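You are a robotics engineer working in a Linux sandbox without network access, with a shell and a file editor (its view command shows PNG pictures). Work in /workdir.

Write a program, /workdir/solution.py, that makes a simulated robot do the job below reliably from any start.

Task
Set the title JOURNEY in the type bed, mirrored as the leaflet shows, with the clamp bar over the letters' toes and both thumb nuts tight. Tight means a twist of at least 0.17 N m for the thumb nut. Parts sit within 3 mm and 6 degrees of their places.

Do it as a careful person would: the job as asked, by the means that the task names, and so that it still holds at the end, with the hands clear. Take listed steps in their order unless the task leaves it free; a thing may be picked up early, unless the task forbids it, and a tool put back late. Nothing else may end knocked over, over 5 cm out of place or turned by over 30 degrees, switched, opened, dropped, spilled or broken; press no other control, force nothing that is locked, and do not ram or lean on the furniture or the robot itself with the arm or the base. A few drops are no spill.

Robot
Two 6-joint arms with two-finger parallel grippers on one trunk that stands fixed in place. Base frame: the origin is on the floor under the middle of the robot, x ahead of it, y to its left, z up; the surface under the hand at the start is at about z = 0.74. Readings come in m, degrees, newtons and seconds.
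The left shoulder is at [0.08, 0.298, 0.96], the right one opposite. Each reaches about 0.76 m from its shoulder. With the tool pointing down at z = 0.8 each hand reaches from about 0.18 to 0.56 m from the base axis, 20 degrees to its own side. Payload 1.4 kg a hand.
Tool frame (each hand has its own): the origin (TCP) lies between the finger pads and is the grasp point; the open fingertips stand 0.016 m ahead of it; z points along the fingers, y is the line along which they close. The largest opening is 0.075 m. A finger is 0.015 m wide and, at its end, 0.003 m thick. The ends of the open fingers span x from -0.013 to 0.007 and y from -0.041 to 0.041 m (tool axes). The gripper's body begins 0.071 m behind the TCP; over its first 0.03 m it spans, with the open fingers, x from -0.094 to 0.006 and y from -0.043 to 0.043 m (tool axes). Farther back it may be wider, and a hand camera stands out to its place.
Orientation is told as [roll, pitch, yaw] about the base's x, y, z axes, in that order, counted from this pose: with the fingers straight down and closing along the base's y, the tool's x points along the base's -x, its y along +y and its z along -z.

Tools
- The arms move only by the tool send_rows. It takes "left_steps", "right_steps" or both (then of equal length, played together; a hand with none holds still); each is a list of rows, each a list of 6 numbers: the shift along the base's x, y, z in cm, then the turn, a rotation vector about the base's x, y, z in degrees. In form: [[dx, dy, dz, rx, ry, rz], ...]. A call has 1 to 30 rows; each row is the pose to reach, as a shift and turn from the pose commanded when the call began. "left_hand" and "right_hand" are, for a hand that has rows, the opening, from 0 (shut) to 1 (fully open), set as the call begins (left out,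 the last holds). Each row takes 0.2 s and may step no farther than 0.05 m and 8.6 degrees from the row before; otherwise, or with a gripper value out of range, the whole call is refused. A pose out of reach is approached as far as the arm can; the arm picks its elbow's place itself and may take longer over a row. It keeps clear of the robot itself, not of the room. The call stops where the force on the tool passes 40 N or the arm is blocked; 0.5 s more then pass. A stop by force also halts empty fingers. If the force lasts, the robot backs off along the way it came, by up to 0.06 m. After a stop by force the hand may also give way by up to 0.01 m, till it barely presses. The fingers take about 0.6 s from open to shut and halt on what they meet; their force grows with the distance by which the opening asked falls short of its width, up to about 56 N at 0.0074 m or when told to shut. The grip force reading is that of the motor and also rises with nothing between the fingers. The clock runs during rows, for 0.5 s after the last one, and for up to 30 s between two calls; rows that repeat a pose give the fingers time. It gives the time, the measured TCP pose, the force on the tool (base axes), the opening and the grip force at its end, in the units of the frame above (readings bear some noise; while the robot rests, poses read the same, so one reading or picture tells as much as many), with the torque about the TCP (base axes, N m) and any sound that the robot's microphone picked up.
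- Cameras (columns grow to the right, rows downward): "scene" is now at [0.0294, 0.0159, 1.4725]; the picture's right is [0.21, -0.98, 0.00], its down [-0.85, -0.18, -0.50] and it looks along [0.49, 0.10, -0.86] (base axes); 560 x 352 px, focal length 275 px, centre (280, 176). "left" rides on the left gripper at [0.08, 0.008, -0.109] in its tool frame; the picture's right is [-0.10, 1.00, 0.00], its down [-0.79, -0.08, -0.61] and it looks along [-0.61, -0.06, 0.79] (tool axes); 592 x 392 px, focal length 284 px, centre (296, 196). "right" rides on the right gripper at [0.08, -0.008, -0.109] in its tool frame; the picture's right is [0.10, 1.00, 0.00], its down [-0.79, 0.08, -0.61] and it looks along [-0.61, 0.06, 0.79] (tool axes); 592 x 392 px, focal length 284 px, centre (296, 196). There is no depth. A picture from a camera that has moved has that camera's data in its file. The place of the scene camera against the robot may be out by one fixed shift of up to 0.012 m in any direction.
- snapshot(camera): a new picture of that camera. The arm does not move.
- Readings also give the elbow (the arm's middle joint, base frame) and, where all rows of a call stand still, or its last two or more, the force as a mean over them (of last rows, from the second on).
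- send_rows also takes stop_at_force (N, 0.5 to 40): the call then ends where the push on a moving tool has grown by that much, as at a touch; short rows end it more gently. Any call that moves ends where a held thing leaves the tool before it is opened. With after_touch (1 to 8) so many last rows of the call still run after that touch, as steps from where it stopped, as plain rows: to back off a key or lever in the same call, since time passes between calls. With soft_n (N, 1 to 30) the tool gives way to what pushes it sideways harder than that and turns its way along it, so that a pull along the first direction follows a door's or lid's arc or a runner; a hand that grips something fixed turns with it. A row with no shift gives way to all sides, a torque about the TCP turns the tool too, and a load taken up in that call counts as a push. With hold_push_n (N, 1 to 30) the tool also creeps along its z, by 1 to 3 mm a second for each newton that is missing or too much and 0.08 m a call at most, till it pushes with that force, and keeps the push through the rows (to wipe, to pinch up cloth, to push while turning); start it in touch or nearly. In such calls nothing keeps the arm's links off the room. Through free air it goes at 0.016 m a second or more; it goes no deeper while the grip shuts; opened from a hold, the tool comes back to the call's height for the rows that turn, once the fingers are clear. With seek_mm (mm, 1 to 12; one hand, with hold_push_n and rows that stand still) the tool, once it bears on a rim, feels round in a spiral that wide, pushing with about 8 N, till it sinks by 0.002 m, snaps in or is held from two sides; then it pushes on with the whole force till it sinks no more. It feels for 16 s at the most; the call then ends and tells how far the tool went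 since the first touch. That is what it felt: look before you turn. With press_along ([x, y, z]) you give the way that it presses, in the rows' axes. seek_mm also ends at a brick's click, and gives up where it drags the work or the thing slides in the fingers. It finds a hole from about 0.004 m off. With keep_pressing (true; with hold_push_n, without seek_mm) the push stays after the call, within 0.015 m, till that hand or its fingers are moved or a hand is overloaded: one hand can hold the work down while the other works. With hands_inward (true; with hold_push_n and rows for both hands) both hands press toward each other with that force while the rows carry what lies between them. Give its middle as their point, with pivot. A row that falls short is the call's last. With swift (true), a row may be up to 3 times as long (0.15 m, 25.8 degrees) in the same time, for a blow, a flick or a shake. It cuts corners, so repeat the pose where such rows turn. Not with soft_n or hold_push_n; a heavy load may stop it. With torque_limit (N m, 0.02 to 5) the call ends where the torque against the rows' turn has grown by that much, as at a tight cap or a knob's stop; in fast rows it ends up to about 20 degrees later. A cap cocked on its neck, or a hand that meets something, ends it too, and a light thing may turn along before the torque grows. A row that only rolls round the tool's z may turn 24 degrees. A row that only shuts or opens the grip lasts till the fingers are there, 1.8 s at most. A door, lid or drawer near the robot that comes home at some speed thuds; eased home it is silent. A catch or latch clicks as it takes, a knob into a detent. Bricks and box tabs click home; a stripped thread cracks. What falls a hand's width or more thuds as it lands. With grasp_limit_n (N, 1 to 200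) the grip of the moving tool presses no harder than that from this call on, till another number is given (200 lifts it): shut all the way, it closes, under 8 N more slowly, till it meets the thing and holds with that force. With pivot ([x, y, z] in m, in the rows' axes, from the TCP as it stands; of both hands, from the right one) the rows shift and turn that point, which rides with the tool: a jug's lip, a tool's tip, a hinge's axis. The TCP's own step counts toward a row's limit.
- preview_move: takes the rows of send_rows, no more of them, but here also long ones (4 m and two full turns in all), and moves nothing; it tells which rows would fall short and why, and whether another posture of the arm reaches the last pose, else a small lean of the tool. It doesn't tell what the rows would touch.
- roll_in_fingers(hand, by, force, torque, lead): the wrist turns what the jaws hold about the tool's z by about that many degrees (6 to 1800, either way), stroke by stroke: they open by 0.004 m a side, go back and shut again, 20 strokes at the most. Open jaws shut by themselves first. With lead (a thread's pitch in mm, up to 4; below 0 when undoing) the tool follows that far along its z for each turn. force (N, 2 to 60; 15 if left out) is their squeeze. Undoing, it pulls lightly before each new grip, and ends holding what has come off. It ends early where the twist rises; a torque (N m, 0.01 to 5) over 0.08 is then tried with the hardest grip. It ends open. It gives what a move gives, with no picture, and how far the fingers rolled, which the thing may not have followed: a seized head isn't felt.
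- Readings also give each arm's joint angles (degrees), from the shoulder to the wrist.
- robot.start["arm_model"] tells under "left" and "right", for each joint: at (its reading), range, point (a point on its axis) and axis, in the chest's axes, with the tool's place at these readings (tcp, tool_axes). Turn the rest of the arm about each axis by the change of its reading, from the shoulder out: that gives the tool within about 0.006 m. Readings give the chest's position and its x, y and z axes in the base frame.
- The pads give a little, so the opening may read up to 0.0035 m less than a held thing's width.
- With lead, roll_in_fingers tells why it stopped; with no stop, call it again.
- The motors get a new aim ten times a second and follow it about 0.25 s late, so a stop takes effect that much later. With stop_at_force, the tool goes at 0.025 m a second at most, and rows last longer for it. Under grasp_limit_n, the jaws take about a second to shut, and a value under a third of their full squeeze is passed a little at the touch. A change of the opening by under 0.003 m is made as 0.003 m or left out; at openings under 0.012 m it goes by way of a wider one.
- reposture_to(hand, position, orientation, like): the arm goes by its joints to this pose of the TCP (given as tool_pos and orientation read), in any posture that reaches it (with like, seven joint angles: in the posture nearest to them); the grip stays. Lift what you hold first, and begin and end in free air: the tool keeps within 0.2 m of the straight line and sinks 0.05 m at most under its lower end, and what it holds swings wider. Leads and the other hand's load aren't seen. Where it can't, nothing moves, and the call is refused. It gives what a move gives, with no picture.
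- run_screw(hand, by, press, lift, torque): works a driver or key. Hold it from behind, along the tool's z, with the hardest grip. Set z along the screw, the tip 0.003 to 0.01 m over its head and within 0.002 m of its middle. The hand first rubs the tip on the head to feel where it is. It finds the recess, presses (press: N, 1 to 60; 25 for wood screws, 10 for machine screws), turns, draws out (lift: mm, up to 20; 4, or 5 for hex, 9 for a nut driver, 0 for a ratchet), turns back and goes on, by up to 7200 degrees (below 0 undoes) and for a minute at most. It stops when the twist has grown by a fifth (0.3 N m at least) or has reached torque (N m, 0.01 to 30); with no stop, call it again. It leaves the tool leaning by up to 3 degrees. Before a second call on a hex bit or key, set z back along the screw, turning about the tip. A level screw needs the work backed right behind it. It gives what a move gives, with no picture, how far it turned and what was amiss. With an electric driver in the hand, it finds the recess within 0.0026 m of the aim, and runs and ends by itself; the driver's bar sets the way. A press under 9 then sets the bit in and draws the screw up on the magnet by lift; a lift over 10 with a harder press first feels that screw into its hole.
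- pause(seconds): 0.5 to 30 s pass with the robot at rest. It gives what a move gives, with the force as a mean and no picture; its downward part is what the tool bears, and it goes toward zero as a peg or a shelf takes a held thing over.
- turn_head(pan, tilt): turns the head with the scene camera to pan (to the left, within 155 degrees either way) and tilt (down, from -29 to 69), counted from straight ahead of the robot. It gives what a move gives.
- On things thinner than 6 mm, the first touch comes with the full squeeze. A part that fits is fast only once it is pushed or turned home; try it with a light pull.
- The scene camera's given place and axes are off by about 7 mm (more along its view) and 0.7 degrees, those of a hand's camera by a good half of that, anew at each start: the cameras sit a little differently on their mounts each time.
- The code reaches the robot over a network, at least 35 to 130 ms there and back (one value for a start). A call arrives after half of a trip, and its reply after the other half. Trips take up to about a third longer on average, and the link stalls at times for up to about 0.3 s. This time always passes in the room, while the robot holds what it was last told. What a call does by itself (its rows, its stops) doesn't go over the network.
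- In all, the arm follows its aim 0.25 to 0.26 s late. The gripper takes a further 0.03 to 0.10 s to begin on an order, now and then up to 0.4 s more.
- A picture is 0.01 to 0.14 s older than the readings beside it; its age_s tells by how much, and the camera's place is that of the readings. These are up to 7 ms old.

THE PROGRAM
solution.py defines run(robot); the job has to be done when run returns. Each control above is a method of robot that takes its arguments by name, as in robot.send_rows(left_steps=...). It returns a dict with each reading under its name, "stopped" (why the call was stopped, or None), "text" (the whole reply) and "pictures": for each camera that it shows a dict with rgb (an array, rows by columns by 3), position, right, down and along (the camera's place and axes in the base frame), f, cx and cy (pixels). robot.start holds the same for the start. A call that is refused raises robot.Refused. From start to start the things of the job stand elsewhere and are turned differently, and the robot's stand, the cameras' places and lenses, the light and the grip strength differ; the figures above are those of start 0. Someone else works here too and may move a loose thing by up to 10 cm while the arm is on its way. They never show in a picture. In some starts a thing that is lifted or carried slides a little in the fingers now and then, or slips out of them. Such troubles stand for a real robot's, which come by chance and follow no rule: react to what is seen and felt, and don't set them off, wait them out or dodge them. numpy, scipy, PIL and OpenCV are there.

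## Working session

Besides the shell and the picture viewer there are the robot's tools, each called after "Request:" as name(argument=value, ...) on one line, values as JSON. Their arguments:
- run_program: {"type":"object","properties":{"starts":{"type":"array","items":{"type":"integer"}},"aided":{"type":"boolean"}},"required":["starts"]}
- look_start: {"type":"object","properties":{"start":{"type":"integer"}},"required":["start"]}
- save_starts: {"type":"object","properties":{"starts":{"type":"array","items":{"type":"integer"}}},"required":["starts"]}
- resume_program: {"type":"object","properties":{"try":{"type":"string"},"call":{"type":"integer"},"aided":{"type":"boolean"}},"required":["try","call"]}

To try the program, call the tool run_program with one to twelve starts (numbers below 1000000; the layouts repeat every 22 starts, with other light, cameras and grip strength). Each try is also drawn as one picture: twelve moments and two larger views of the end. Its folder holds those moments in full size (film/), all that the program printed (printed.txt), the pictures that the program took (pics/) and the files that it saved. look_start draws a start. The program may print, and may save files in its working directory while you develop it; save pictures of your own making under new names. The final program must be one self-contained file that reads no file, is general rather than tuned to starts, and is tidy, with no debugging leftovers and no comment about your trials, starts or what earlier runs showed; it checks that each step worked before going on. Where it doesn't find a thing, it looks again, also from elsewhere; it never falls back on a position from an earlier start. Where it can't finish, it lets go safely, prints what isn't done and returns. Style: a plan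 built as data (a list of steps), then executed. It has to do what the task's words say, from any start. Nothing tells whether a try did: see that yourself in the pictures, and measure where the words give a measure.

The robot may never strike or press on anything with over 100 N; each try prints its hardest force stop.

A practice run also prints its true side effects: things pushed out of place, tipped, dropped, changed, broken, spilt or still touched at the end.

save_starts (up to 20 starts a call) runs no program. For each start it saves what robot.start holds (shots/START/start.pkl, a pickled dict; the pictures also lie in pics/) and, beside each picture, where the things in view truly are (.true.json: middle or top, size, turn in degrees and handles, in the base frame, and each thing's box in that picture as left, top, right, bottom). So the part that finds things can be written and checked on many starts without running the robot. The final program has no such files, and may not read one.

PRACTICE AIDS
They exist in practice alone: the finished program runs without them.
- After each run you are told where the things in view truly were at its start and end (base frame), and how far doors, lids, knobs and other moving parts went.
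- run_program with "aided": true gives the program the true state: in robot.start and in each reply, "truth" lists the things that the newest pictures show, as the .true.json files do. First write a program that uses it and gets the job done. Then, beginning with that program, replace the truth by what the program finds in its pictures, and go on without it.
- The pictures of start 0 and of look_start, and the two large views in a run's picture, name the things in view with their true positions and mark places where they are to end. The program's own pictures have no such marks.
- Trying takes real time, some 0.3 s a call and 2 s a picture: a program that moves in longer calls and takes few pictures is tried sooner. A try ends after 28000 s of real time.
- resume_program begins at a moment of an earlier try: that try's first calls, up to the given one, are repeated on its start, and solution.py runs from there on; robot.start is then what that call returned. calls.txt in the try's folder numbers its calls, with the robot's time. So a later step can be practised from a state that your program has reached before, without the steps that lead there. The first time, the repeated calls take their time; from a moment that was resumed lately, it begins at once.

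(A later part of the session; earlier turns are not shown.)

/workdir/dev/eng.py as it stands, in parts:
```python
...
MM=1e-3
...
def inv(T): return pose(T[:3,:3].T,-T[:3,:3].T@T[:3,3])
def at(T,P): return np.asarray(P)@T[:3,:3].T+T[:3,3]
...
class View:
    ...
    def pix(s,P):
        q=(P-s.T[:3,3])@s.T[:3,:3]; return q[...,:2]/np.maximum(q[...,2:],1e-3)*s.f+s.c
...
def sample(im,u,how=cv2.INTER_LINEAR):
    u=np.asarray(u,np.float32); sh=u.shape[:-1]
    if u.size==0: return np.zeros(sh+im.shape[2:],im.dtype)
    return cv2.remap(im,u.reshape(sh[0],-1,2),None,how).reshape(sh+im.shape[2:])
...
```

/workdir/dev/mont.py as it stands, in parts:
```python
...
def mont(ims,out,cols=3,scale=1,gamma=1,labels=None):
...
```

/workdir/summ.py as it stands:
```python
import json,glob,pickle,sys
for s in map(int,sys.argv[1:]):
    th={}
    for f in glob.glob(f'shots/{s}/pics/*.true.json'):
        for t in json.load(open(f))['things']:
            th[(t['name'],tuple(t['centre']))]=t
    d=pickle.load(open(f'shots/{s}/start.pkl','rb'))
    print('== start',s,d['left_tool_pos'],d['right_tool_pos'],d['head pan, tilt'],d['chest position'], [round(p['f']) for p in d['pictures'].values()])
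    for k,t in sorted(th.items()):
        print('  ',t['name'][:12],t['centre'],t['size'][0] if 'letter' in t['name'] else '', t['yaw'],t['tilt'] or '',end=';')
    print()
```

View /workdir/start0/pics/000_scene.png

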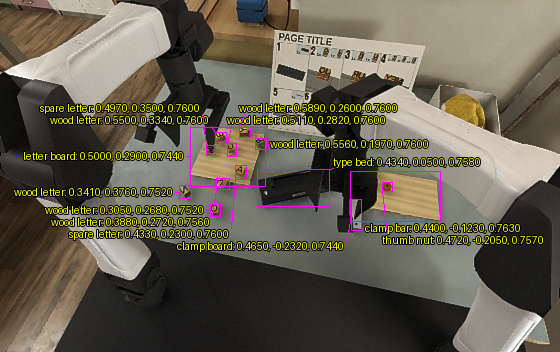

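```bash
cd /workdir; cat > /tmp/m.py <<'E'
import sys; sys.path.insert(0,'dev')
from eng import *; from mont import *
L=pickle.load(open('runs/005_start0/log.pkl','rb'))
idx=[int(a) for a in sys.argv[1:]]
mont([L[i][2]['rgb'][::-1,::-1] for i in idx],'/tmp/a.png',cols=3,labels=idx,gamma=0.85)
E
python3 /tmp/m.py 21 23 25 27 29 31 33 34 35; cp /tmp/a.png /tmp/b.png; python3 /tmp/m.py 41 43 45 47 50 52 55 58 61; python3 summ.py $(seq 0 21)
```

```text
== start 0 [0.3413, 0.272, 1.0063] [0.27, -0.0357, 0.9598] [11.9, 59.8] [-0.0002, 0.0002, 0.96] [275, 284, 284]
   clamp bar [0.44, -0.123, 0.763]  2.0 ;   clamp board [0.465, -0.232, 0.744]  -90.0 ;   letter board [0.5, 0.29, 0.744] 0.19 -90.0 ;   spare letter [0.433, 0.23, 0.76] 0.024 -96.0 ;   spare letter [0.497, 0.35, 0.76] 0.018 -87.0 ;   thumb nut [0.472, -0.205, 0.757]  157.0 ;   thumb nut [0.525, -0.168, 0.757]  100.0 ;   type bed [0.434, 0.05, 0.758]  -65.0 ;   wood letter [0.305, 0.268, 0.752] 0.022 107.0 ;   wood letter [0.341, 0.376, 0.752] 0.022 146.0 ;   wood letter [0.388, 0.272, 0.756] 0.016 68.0 22;   wood letter [0.511, 0.282, 0.76] 0.02 -59.0 ;   wood letter [0.55, 0.334, 0.76] 0.018 -140.0 ;   wood letter [0.556, 0.197, 0.76] 0.02 49.0 ;   wood letter [0.589, 0.26, 0.76] 0.024 14.0 ;
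== start 1 [0.2942, 0.4125, 0.9653] [0.2838, -0.1761, 0.9968] [-22.1, 64.5] [-0.0001, -0.0001, 0.96] [225, 284, 284]
   clamp bar [0.486, -0.496, 0.763]  -175.0 ;   clamp board [0.474, -0.386, 0.744]  -89.0 ;   letter board [0.492, 0.146, 0.744] 0.19 -91.0 ;   spare letter [0.425, 0.087, 0.76] 0.024 -97.0 ;   spare letter [0.49, 0.206, 0.76] 0.018 -88.0 ;   thumb nut [0.494, -0.244, 0.752]  -5.0 90;   thumb nut [0.537, -0.429, 0.757]  -115.0 ;   type bed [0.429, -0.084, 0.758]  170.0 ;   wood letter [0.242, 0.117, 0.752] 0.022 -36.0 ;   wood letter [0.434, 0.13, 0.76] 0.022 -75.0 ;   wood letter [0.477, 0.068, 0.76] 0.024 59.0 ;   wood letter [0.489, 0.146, 0.76] 0.016 -93.0 ;   wood letter [0.544, 0.099, 0.76] 0.018 -135.0 ;   wood letter [0.56, 0.177, 0.76] 0.02 -9.0 ;   wood letter [0.589, 0.042, 0.757] 0.02 -139.0 24;
== start 2 [0.2591, 0.4677, 0.9845] [0.3028, -0.1405, 0.9606] [-6.5, 51.9] [-0.0, 0.0, 0.96] [248, 284, 284]
   clamp bar [0.541, -0.368, 0.763]  10.0 4;   clamp board [0.463, -0.283, 0.744]  -86.0 ;   letter board [0.5, 0.24, 0.744] 0.19 -90.0 ;   spare letter [0.433, 0.18, 0.76] 0.024 -96.0 ;   spare letter [0.497, 0.3, 0.76] 0.018 -87.0 ;   thumb nut [0.381, -0.286, 0.752]  85.0 90;   thumb nut [0.513, -0.226, 0.757]  -94.0 ;   type bed [0.441, -0.011, 0.758]  86.0 ;   wood letter [0.341, 0.219, 0.752] 0.016 -50.0 ;   wood letter [0.402, 0.315, 0.76] 0.022 -100.0 ;   wood letter [0.471, 0.243, 0.76] 0.022 -46.0 ;   wood letter [0.494, 0.184, 0.76] 0.02 172.0 ;   wood letter [0.585, 0.181, 0.76] 0.02 111.0 ;   wood letter [0.59, 0.246, 0.76] 0.018 -145.0 ;   wood letter [0.597, 0.131, 0.755] 0.024 95.0 23;
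== start 3 [0.3012, 0.1429, 0.9896] [0.3029, -0.1388, 0.9605] [-11.3, 63.0] [0.0002, -0.0, 0.9601] [218, 284, 284]
   clamp bar [0.542, -0.253, 0.755]  123.0 ;   clamp board [0.474, -0.367, 0.744]  -74.0 ;   letter board [0.5, 0.14, 0.744] 0.19 -90.0 ;   spare letter [0.433, 0.08, 0.76] 0.024 -96.0 ;   spare letter [0.497, 0.2, 0.76] 0.018 -87.0 ;   thumb nut [0.379, -0.331, 0.752]  114.0 90;   thumb nut [0.43, -0.377, 0.757]  169.0 ;   type bed [0.395, -0.048, 0.758]  -177.0 ;   wood letter [0.274, 0.167, 0.752] 0.022 -133.0 ;   wood letter [0.34, 0.162, 0.752] 0.022 113.0 ;   wood letter [0.491, 0.064, 0.76] 0.024 152.0 ;   wood letter [0.497, 0.14, 0.76] 0.016 -92.0 ;   wood letter [0.509, 0.258, 0.75] 0.02 -76.0 90;   wood letter [0.584, 0.132, 0.76] 0.018 -109.0 ;   wood letter [0.608, 0.176, 0.757] 0.02 65.0 22;
== start 4 [0.2211, 0.5057, 0.9599] [0.2714, -0.0342, 0.9591] [-5.2, 53.3] [0.0002, 0.0003, 0.9599] [245, 284, 284]
   clamp bar [0.459, -0.148, 0.763]  144.0 ;   clamp board [0.469, -0.209, 0.744]  -96.0 ;   letter board [0.5, 0.34, 0.744] 0.19 -90.0 ;   spare letter [0.433, 0.28, 0.76] 0.024 -96.0 ;   spare letter [0.497, 0.4, 0.76] 0.018 -87.0 ;   thumb nut [0.405, -0.304, 0.757]  -4.0 ;   thumb nut [0.461, -0.301, 0.757]  -38.0 ;   type bed [0.452, 0.089, 0.758]  -79.0 ;   wood letter [0.284, 0.35, 0.752] 0.022 148.0 ;   wood letter [0.338, 0.339, 0.752] 0.022 -134.0 ;   wood letter [0.45, 0.422, 0.76] 0.016 -10.0 ;   wood letter [0.476, 0.315, 0.76] 0.02 -163.0 ;   wood letter [0.541, 0.427, 0.76] 0.02 157.0 ;   wood letter [0.584, 0.333, 0.76] 0.018 -64.0 ;   wood letter [0.595, 0.232, 0.756] 0.024 -105.0 20;
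== start 5 [0.2563, 0.4706, 0.9598] [0.3208, -0.0935, 0.9603] [2.0, 52.4] [0.0, -0.0, 0.9598] [232, 284, 284]
   clamp bar [0.496, -0.192, 0.763]  14.0 ;   clamp board [0.457, -0.285, 0.744]  -89.0 ;   letter board [0.5, 0.24, 0.744] 0.19 -90.0 ;   spare letter [0.433, 0.18, 0.76] 0.024 -96.0 ;   spare letter [0.497, 0.3, 0.76] 0.018 -87.0 ;   thumb nut [0.41, -0.299, 0.757]  -152.0 ;   thumb nut [0.446, -0.383, 0.757]  -93.0 ;   type bed [0.477, -0.013, 0.758]  103.0 ;   wood letter [0.387, 0.331, 0.756] 0.022 37.0 17;   wood letter [0.402, 0.27, 0.76] 0.022 -86.0 ;   wood letter [0.479, 0.227, 0.76] 0.016 -86.0 ;   wood letter [0.48, 0.159, 0.76] 0.024 -174.0 ;   wood letter [0.561, 0.18, 0.76] 0.02 -88.0 ;   wood letter [0.606, 0.358, 0.75] 0.02 -114.0 90;   wood letter [0.611, 0.193, 0.756] 0.018 119.0 19;
== start 6 [0.2936, 0.5605, 0.9608] [0.3171, -0.1055, 0.9603] [7.8, 56.3] [0.0001, -0.0, 0.9601] [230, 284, 284]
   clamp bar [0.508, -0.24, 0.763]  -92.0 ;   clamp board [0.475, -0.239, 0.744]  -92.0 ;   letter board [0.5, 0.29, 0.744] 0.19 -90.0 ;   spare letter [0.433, 0.23, 0.76] 0.024 -96.0 ;   spare letter [0.497, 0.35, 0.76] 0.018 -87.0 ;   thumb nut [0.432, -0.353, 0.757]  151.0 ;   thumb nut [0.433, -0.216, 0.757]  -45.0 ;   title leafle [0.703, -0.077, 0.873]  -93.0 ;   type bed [0.396, 0.027, 0.758]  -85.0 ;   wood letter [0.29, 0.292, 0.752] 0.016 -145.0 ;   wood letter [0.4, 0.411, 0.751] 0.022 -38.0 90;   wood letter [0.427, 0.347, 0.76] 0.022 168.0 ;   wood letter [0.44, 0.18, 0.756] 0.018 32.0 16;   wood letter [0.536, 0.409, 0.75] 0.02 -90.0 90;   wood letter [0.542, 0.245, 0.76] 0.024 171.0 ;   wood letter [0.617, 0.178, 0.75] 0.02 153.0 90;
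== start 7 [0.2672, 0.4523, 0.9931] [0.3052, -0.1321, 0.9603] [-3.9, 56.3] [-0.0002, -0.0, 0.9602] [281, 284, 284]
   clamp bar [0.558, -0.235, 0.763]  -74.0 ;   clamp board [0.521, -0.298, 0.744]  -77.0 ;   spare letter [0.483, 0.13, 0.76] 0.024 -96.0 ;   spare letter [0.547, 0.25, 0.76] 0.018 -87.0 ;   thumb nut [0.442, -0.305, 0.749]  -99.0 ;   thumb nut [0.461, -0.395, 0.749]  3.0 ;   type bed [0.54, 0.009, 0.758]  172.0 ;   wood letter [0.399, 0.169, 0.752] 0.022 136.0 ;   wood letter [0.461, 0.236, 0.76] 0.022 -166.0 ;   wood letter [0.54, 0.08, 0.75] 0.02 86.0 90;   wood letter [0.547, 0.19, 0.76] 0.016 -92.0 ;   wood letter [0.641, 0.193, 0.76] 0.024 122.0 ;   wood letter [0.641, 0.261, 0.76] 0.02 85.0 ;   wood letter [0.642, 0.129, 0.76] 0.018 -140.0 ;
== start 8 [0.2525, 0.4746, 0.9959] [0.3194, -0.0978, 0.9607] [5.3, 57.2] [-0.0001, -0.0001, 0.9599] [213, 284, 284]
   clamp bar [0.534, -0.262, 0.761]  -78.0 11;   clamp board [0.458, -0.293, 0.744]  -88.0 ;   letter board [0.5, 0.24, 0.744] 0.19 -90.0 ;   spare letter [0.433, 0.18, 0.76] 0.024 -96.0 ;   spare letter [0.497, 0.3, 0.76] 0.018 -87.0 ;   thumb nut [0.412, -0.413, 0.757]  76.0 ;   thumb nut [0.464, -0.364, 0.757]  -132.0 ;   title leafle [0.728, -0.127, 0.873]  -93.0 ;   type bed [0.475, -0.008, 0.758]  22.0 ;   wood letter [0.306, 0.254, 0.752] 0.016 127.0 ;   wood letter [0.394, 0.343, 0.756] 0.022 42.0 22;   wood letter [0.497, 0.245, 0.76] 0.022 -119.0 ;   wood letter [0.503, 0.18, 0.76] 0.024 94.0 ;   wood letter [0.549, 0.32, 0.76] 0.02 2.0 ;   wood letter [0.571, 0.221, 0.76] 0.018 163.0 ;   wood letter [0.596, 0.276, 0.76] 0.02 -7.0 ;
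== start 9 [0.2747, 0.4479, 0.9587] [0.3405, -0.1976, 0.9603] [-1.0, 61.4] [-0.0001, -0.0001, 0.9598] [215, 284, 284]
   clamp bar [0.552, -0.354, 0.763]  -96.0 ;   clamp board [0.519, -0.35, 0.744]  -96.0 ;   letter board [0.55, 0.19, 0.744] 0.19 -90.0 ;   spare letter [0.483, 0.13, 0.76] 0.024 -96.0 ;   spare letter [0.547, 0.25, 0.76] 0.018 -87.0 ;   thumb nut [0.443, -0.279, 0.752]  87.0 90;   thumb nut [0.472, -0.452, 0.757]  -179.0 ;   type bed [0.478, -0.069, 0.758]  142.0 ;   wood letter [0.374, 0.207, 0.752] 0.022 105.0 ;   wood letter [0.485, 0.231, 0.76] 0.016 -145.0 ;   wood letter [0.502, 0.314, 0.751] 0.022 72.0 90;   wood letter [0.543, 0.151, 0.76] 0.018 10.0 ;   wood letter [0.572, 0.308, 0.75] 0.02 105.0 90;   wood letter [0.609, 0.085, 0.757] 0.024 -178.0 24;   wood letter [0.663, 0.21, 0.756] 0.02 -112.0 23;
== start 10 [0.3264, 0.2245, 0.9604] [0.3243, -0.0788, 0.9599] [0.4, 58.5] [0.0, -0.0, 0.9602] [250, 284, 284]
   clamp bar [0.558, -0.229, 0.763]  -86.0 ;   clamp board [0.526, -0.232, 0.744]  -86.0 ;   letter board [0.55, 0.29, 0.744] 0.19 -90.0 ;   spare letter [0.483, 0.23, 0.76] 0.024 -96.0 ;   spare letter [0.547, 0.35, 0.76] 0.018 -87.0 ;   thumb nut [0.482, -0.313, 0.757]  -133.0 ;   thumb nut [0.506, -0.128, 0.757]  -105.0 ;   type bed [0.484, 0.065, 0.758]  167.0 ;   wood letter [0.333, 0.314, 0.752] 0.022 85.0 ;   wood letter [0.427, 0.394, 0.752] 0.016 -100.0 ;   wood letter [0.441, 0.279, 0.757] 0.022 -97.0 22;   wood letter [0.596, 0.335, 0.76] 0.024 -147.0 ;   wood letter [0.638, 0.194, 0.76] 0.02 47.0 ;   wood letter [0.643, 0.27, 0.76] 0.018 83.0 ;   wood letter [0.661, 0.339, 0.756] 0.02 39.0 19;
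== start 11 [0.2682, 0.4542, 1.022] [0.252, -0.1027, 1.017] [-1.7, 57.1] [0.0001, -0.0, 0.9601] [268, 284, 284]
   clamp bar [0.57, -0.218, 0.763]  14.0 ;   clamp board [0.506, -0.305, 0.744]  -91.0 ;   spare letter [0.483, 0.13, 0.76] 0.024 -96.0 ;   spare letter [0.547, 0.25, 0.76] 0.018 -87.0 ;   thumb nut [0.426, -0.313, 0.752]  85.0 90;   thumb nut [0.508, -0.463, 0.749]  89.0 ;   type bed [0.463, -0.051, 0.758]  144.0 ;   wood letter [0.36, 0.19, 0.752] 0.016 76.0 ;   wood letter [0.46, 0.24, 0.76] 0.022 -50.0 ;   wood letter [0.542, 0.194, 0.76] 0.022 72.0 ;   wood letter [0.551, 0.068, 0.75] 0.02 -41.0 90;   wood letter [0.618, 0.104, 0.76] 0.024 108.0 ;   wood letter [0.646, 0.155, 0.76] 0.018 -72.0 ;   wood letter [0.66, 0.256, 0.756] 0.02 -150.0 22;
== start 12 [0.2577, 0.4692, 0.9597] [0.314, -0.1097, 0.9625] [10.0, 65.2] [-0.0001, -0.0001, 0.9602] [222, 284, 284]
   clamp bar [0.411, -0.325, 0.763]  49.0 ;   clamp board [0.465, -0.282, 0.744]  -90.0 ;   letter board [0.5, 0.24, 0.744] 0.19 -90.0 ;   spare letter [0.433, 0.18, 0.76] 0.024 -96.0 ;   spare letter [0.497, 0.3, 0.76] 0.018 -87.0 ;   thumb nut [0.39, -0.179, 0.751]  112.0 49;   type bed [0.461, 0.032, 0.758]  168.0 ;   wood letter [0.237, 0.321, 0.752] 0.022 -139.0 ;   wood letter [0.374, 0.249, 0.748] 0.016 -173.0 90;   wood letter [0.423, 0.327, 0.76] 0.022 119.0 ;   wood letter [0.509, 0.236, 0.76] 0.02 83.0 ;   wood letter [0.561, 0.18, 0.76] 0.02 -88.0 ;   wood letter [0.567, 0.147, 0.76] 0.018 95.0 ;   wood letter [0.615, 0.142, 0.755] 0.024 3.0 22;
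== start 13 [0.259, 0.4665, 0.9872] [0.3078, -0.1274, 0.9604] [-13.1, 62.6] [0.0002, 0.0001, 0.9598] [278, 284, 284]
   clamp bar [0.471, -0.258, 0.763]  176.0 ;   clamp board [0.475, -0.329, 0.744]  -59.0 ;   letter board [0.5, 0.19, 0.744] 0.19 -90.0 ;   spare letter [0.433, 0.13, 0.76] 0.024 -96.0 ;   spare letter [0.497, 0.25, 0.76] 0.018 -87.0 ;   thumb nut [0.4, -0.368, 0.752]  116.0 90;   thumb nut [0.471, -0.345, 0.757]  -17.0 ;   type bed [0.418, -0.042, 0.758]  38.0 ;   wood letter [0.251, 0.194, 0.752] 0.016 12.0 ;   wood letter [0.363, 0.183, 0.752] 0.022 13.0 ;   wood letter [0.451, 0.312, 0.751] 0.022 -79.0 90;   wood letter [0.506, 0.314, 0.75] 0.02 -66.0 90;   wood letter [0.513, 0.112, 0.76] 0.024 -162.0 ;   wood letter [0.585, 0.251, 0.76] 0.02 -128.0 ;   wood letter [0.598, 0.157, 0.76] 0.018 14.0 ;
== start 14 [0.2904, 0.4211, 0.9586] [0.2275, -0.5026, 1.0056] [-5.7, 63.4] [0.0, 0.0, 0.96] [271, 284, 284]
   clamp bar [0.501, -0.462, 0.763]  -101.0 ;   clamp board [0.467, -0.402, 0.744]  -91.0 ;   letter board [0.5, 0.14, 0.744] 0.19 -90.0 ;   spare letter [0.433, 0.08, 0.76] 0.024 -96.0 ;   spare letter [0.497, 0.2, 0.76] 0.018 -87.0 ;   thumb nut [0.408, -0.487, 0.757]  23.0 ;   thumb nut [0.447, -0.31, 0.757]  169.0 ;   type bed [0.421, -0.123, 0.758]  85.0 ;   wood letter [0.274, 0.134, 0.752] 0.022 148.0 ;   wood letter [0.312, 0.246, 0.752] 0.022 -121.0 ;   wood letter [0.362, 0.142, 0.752] 0.016 5.0 ;   wood letter [0.445, 0.032, 0.756] 0.024 -8.0 18;   wood letter [0.531, 0.022, 0.75] 0.02 -88.0 90;   wood letter [0.58, 0.205, 0.76] 0.02 -26.0 ;   wood letter [0.585, 0.094, 0.76] 0.018 -30.0 ;
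== start 15 [0.2658, 0.457, 0.9592] [0.3049, -0.1342, 0.9603] [-6.6, 59.9] [-0.0, -0.0001, 0.9601] [280, 284, 284]
   clamp bar [0.507, -0.361, 0.763]  -85.0 ;   clamp board [0.475, -0.364, 0.744]  -85.0 ;   letter board [0.5, 0.19, 0.744] 0.19 -90.0 ;   spare letter [0.433, 0.13, 0.76] 0.024 -96.0 ;   spare letter [0.497, 0.25, 0.76] 0.018 -87.0 ;   thumb nut [0.374, -0.402, 0.749]  114.0 180;   thumb nut [0.458, -0.364, 0.757]  0.0 ;   type bed [0.496, -0.023, 0.758]  -171.0 ;   wood letter [0.332, 0.215, 0.752] 0.022 -124.0 ;   wood letter [0.422, 0.274, 0.76] 0.022 -86.0 ;   wood letter [0.434, 0.193, 0.76] 0.016 125.0 ;   wood letter [0.551, 0.149, 0.76] 0.02 7.0 ;   wood letter [0.557, 0.281, 0.76] 0.018 -101.0 ;   wood letter [0.559, 0.083, 0.756] 0.024 15.0 18;   wood letter [0.622, 0.24, 0.75] 0.02 -167.0 90;
== start 16 [0.2738, 0.4491, 0.9593] [0.3417, -0.1969, 0.9602] [0.3, 58.6] [-0.0001, 0.0001, 0.9599] [224, 284, 284]
   clamp bar [0.458, -0.301, 0.763]  -1.0 ;   clamp board [0.501, -0.339, 0.744]  -79.0 ;   letter board [0.55, 0.19, 0.744] 0.19 -90.0 ;   spare letter [0.483, 0.13, 0.76] 0.024 -96.0 ;   spare letter [0.547, 0.25, 0.76] 0.018 -87.0 ;   thumb nut [0.449, -0.401, 0.757]  -67.0 ;   type bed [0.443, -0.06, 0.758]  -162.0 ;   wood letter [0.347, 0.231, 0.752] 0.022 -142.0 ;   wood letter [0.494, 0.302, 0.748] 0.016 117.0 90;   wood letter [0.519, 0.207, 0.76] 0.022 -61.0 ;   wood letter [0.539, 0.143, 0.76] 0.02 17.0 ;   wood letter [0.592, 0.133, 0.76] 0.02 178.0 ;   wood letter [0.636, 0.063, 0.752] 0.024 -102.0 90;   wood letter [0.661, 0.212, 0.756] 0.018 91.0 21;
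== start 17 [0.2573, 0.5877, 0.9597] [0.2687, -0.0481, 0.96] [10.2, 57.5] [-0.0001, -0.0, 0.96] [261, 284, 284]
   clamp bar [0.492, -0.087, 0.763]  176.0 ;   clamp board [0.51, -0.164, 0.744]  -97.0 ;   letter board [0.55, 0.34, 0.744] 0.19 -90.0 ;   spare letter [0.483, 0.28, 0.76] 0.024 -96.0 ;   spare letter [0.547, 0.4, 0.76] 0.018 -87.0 ;   thumb nut [0.435, -0.16, 0.751]  -160.0 50;   thumb nut [0.476, -0.229, 0.757]  62.0 ;   type bed [0.443, 0.127, 0.758]  176.0 ;   wood letter [0.349, 0.338, 0.752] 0.022 -167.0 ;   wood letter [0.399, 0.341, 0.752] 0.016 -174.0 ;   wood letter [0.428, 0.441, 0.751] 0.022 160.0 90;   wood letter [0.531, 0.305, 0.76] 0.024 -79.0 ;   wood letter [0.586, 0.22, 0.75] 0.02 57.0 90;   wood letter [0.588, 0.341, 0.76] 0.02 170.0 ;   wood letter [0.64, 0.461, 0.749] 0.018 -59.0 90;
== start 18 [0.2743, 0.4488, 0.9601] [0.341, -0.1946, 0.96] [-24.5, 59.3] [-0.0, -0.0001, 0.9599] [237, 284, 284]
   clamp bar [0.531, -0.35, 0.763]  -119.0 7;   clamp board [0.462, -0.38, 0.744]  -91.0 ;   letter board [0.5, 0.14, 0.744] 0.19 -90.0 ;   spare letter [0.433, 0.08, 0.76] 0.024 -96.0 ;   spare letter [0.497, 0.2, 0.76] 0.018 -87.0 ;   thumb nut [0.388, -0.274, 0.75]  -171.0 7;   thumb nut [0.459, -0.518, 0.752]  4.0 90;   title leafle [0.749, -0.057, 0.873]  -86.0 ;   type bed [0.409, -0.094, 0.758]  84.0 ;   wood letter [0.364, 0.23, 0.752] 0.022 -60.0 ;   wood letter [0.388, 0.095, 0.752] 0.02 0.0 ;   wood letter [0.46, 0.15, 0.76] 0.016 -17.0 ;   wood letter [0.467, 0.244, 0.757] 0.022 -161.0 20;   wood letter [0.523, 0.245, 0.756] 0.018 45.0 20;   wood letter [0.575, 0.051, 0.76] 0.024 -42.0 ;   wood letter [0.575, 0.233, 0.76] 0.02 146.0 ;
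== start 19 [0.2872, 0.4282, 1.0245] [0.2959, -0.1534, 1.0161] [-20.2, 65.4] [-0.0001, -0.0, 0.9599] [264, 284, 284]
   clamp bar [0.442, -0.41, 0.763]  -3.0 ;   clamp board [0.455, -0.388, 0.744]  -97.0 ;   letter board [0.5, 0.14, 0.744] 0.19 -90.0 ;   spare letter [0.433, 0.08, 0.76] 0.024 -96.0 ;   spare letter [0.497, 0.2, 0.76] 0.018 -87.0 ;   thumb nut [0.393, -0.52, 0.752]  171.0 90;   thumb nut [0.457, -0.29, 0.757]  -98.0 ;   type bed [0.438, -0.096, 0.758]  -154.0 ;   wood letter [0.326, 0.217, 0.752] 0.016 -11.0 ;   wood letter [0.329, 0.169, 0.752] 0.022 -83.0 ;   wood letter [0.412, 0.123, 0.76] 0.022 93.0 ;   wood letter [0.526, 0.253, 0.75] 0.02 -59.0 90;   wood letter [0.547, 0.172, 0.76] 0.024 -45.0 ;   wood letter [0.565, 0.049, 0.76] 0.02 -112.0 ;   wood letter [0.624, 0.162, 0.749] 0.018 -163.0 90;
== start 20 [0.2534, 0.4778, 0.9608] [0.3181, -0.0972, 0.9604] [-4.6, 57.5] [0.0, 0.0001, 0.9601] [235, 284, 284]
   clamp bar [0.519, -0.269, 0.763]  88.0 ;   clamp board [0.473, -0.29, 0.744]  -91.0 ;   letter board [0.5, 0.24, 0.744] 0.19 -90.0 ;   spare letter [0.433, 0.18, 0.76] 0.024 -96.0 ;   spare letter [0.497, 0.3, 0.76] 0.018 -87.0 ;   thumb nut [0.425, -0.265, 0.757]  -80.0 ;   thumb nut [0.468, -0.422, 0.751]  -69.0 53;   type bed [0.454, -0.021, 0.758]  -2.0 ;   wood letter [0.3, 0.305, 0.752] 0.022 64.0 ;   wood letter [0.415, 0.319, 0.76] 0.022 87.0 ;   wood letter [0.449, 0.228, 0.76] 0.016 -115.0 ;   wood letter [0.538, 0.251, 0.76] 0.02 -11.0 ;   wood letter [0.54, 0.369, 0.749] 0.018 -52.0 90;   wood letter [0.571, 0.172, 0.76] 0.02 -86.0 ;   wood letter [0.626, 0.239, 0.752] 0.024 -31.0 90;
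== start 21 [0.2441, 0.4848, 1.0019] [0.3134, -0.1117, 0.96] [-10.2, 59.0] [-0.0001, -0.0001, 0.9598] [242, 284, 284]
   clamp bar [0.431, -0.339, 0.763]  -163.0 ;   clamp board [0.464, -0.24, 0.744]  -80.0 ;   letter board [0.5, 0.29, 0.744] 0.19 -90.0 ;   spare letter [0.433, 0.23, 0.76] 0.024 -96.0 ;   spare letter [0.497, 0.35, 0.76] 0.018 -87.0 ;   thumb nut [0.394, -0.14, 0.757]  47.0 ;   thumb nut [0.51, -0.199, 0.757]  -67.0 ;   type bed [0.478, 0.03, 0.758]  -59.0 ;   wood letter [0.298, 0.349, 0.752] 0.016 -113.0 ;   wood letter [0.372, 0.306, 0.751] 0.022 179.0 90;   wood letter [0.449, 0.345, 0.76] 0.022 166.0 ;   wood letter [0.491, 0.262, 0.76] 0.024 -93.0 ;   wood letter [0.561, 0.349, 0.76] 0.02 -83.0 ;   wood letter [0.566, 0.175, 0.749] 0.018 -50.0 90;   wood letter [0.61, 0.336, 0.757] 0.02 -133.0 20;
```

View /tmp/b.png

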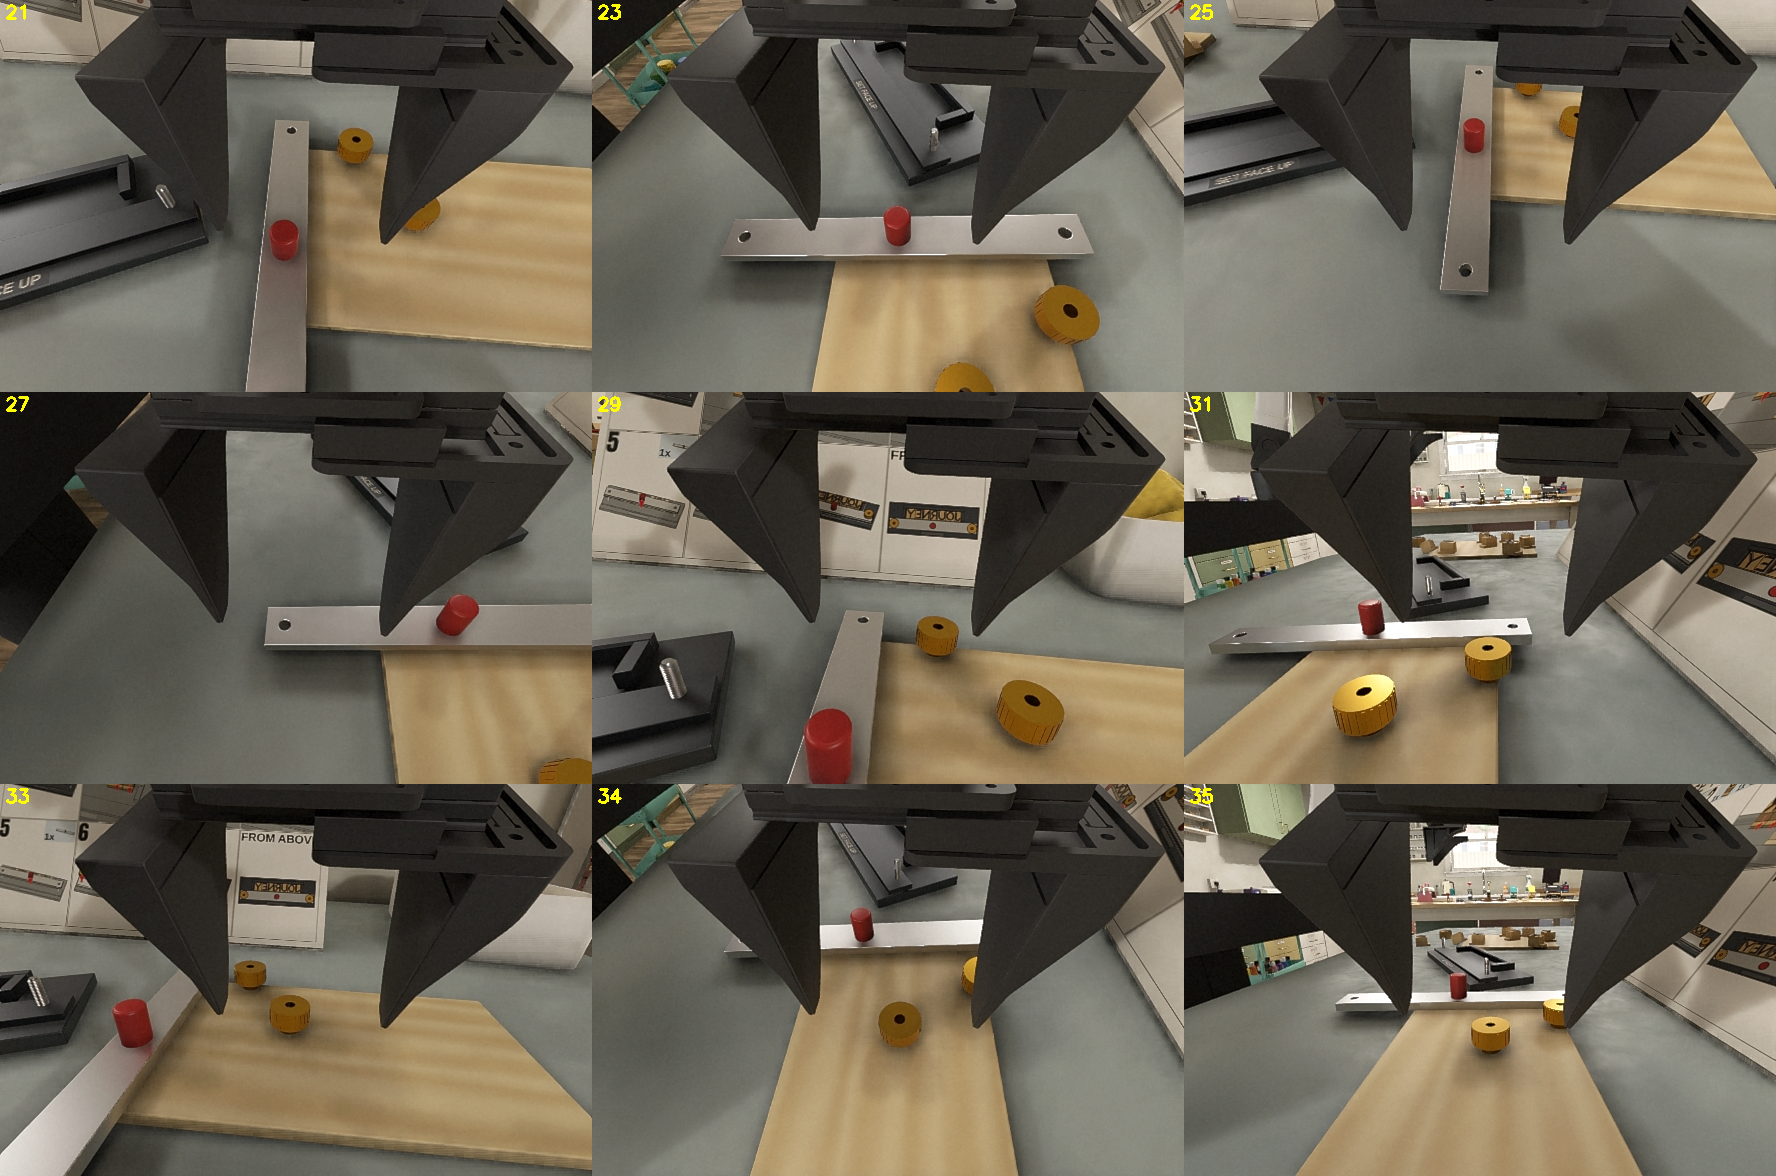

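View /tmp/a.png

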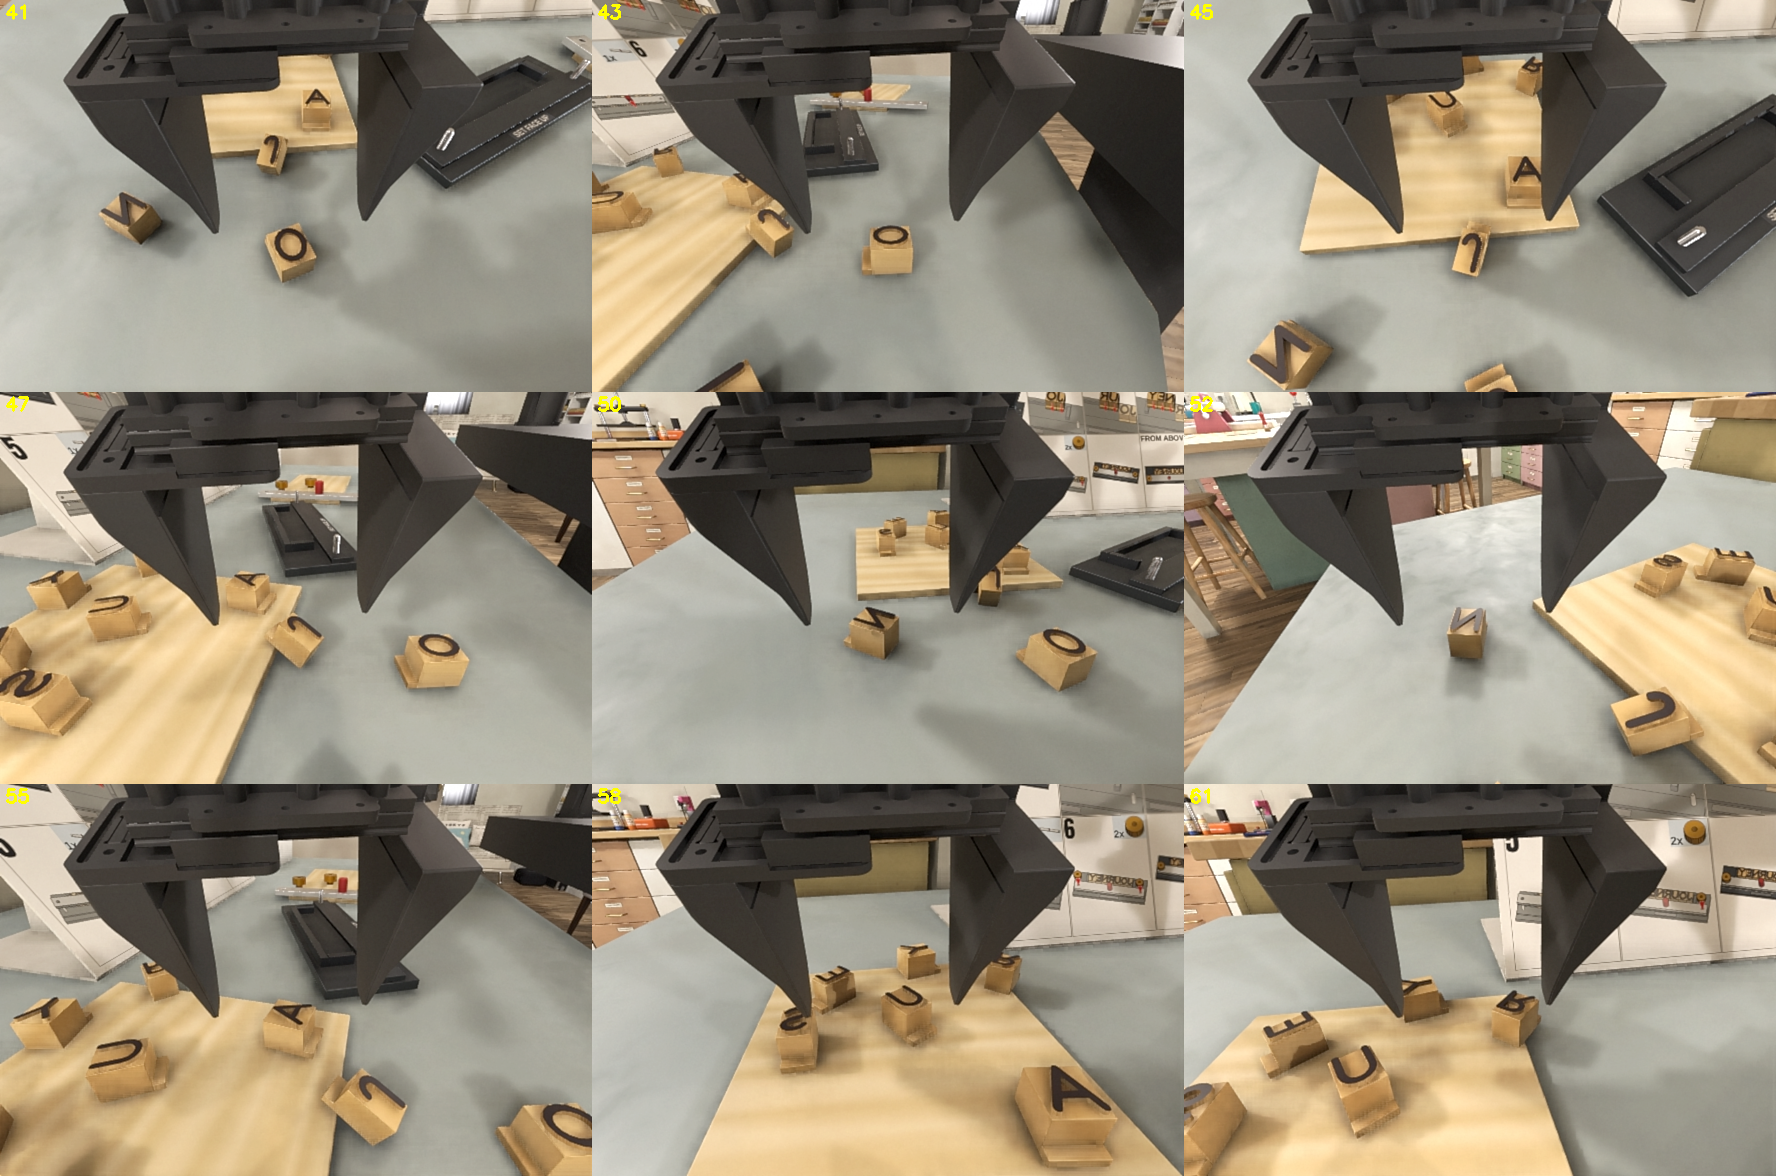

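```bash
cd /workdir; cat > /tmp/g.py <<'E'
import sys; sys.path.insert(0,'dev')
from eng import *; from mont import *
L=pickle.load(open('runs/005_start0/log.pkl','rb'))
F=pickle.load(open('/tmp/letfits.pkl','rb'))
by={}
for (i,n),T,sc in F:
    v=View(L[i][2]); e=at(inv(T),v.T[:3,3]); q=e[2]/np.linalg.norm(e)**2*sc
    by.setdefault(n,[]).append((q,i,T,v))
S=9
xs=np.arange(-15,15,1/S); ys=np.arange(17,-17,-1/S)
X,Y=np.meshgrid(xs,ys); ims=[];lab=[]
for n,l in by.items():
    l.sort(key=lambda a:-a[0])
    for q,i,T,v in (l+l+l)[:3]:
        P=at(T,np.dstack([X,Y,0*X+22.5])*MM)
        im=sample(v.rgb,v.pix(P),cv2.INTER_CUBIC).copy()
        for gx in range(-10,11,5):
            for gy in range(-10,11,5): cv2.circle(im,(int((gx+15)*S),int((17-gy)*S)),2,(0,255,0),-1)
        ims.append(im); lab.append(f'{n}{i}')
mont(ims,'/tmp/a.png',cols=6,labels=lab)
E
python3 /tmp/g.py
```

```text
(no output)
```

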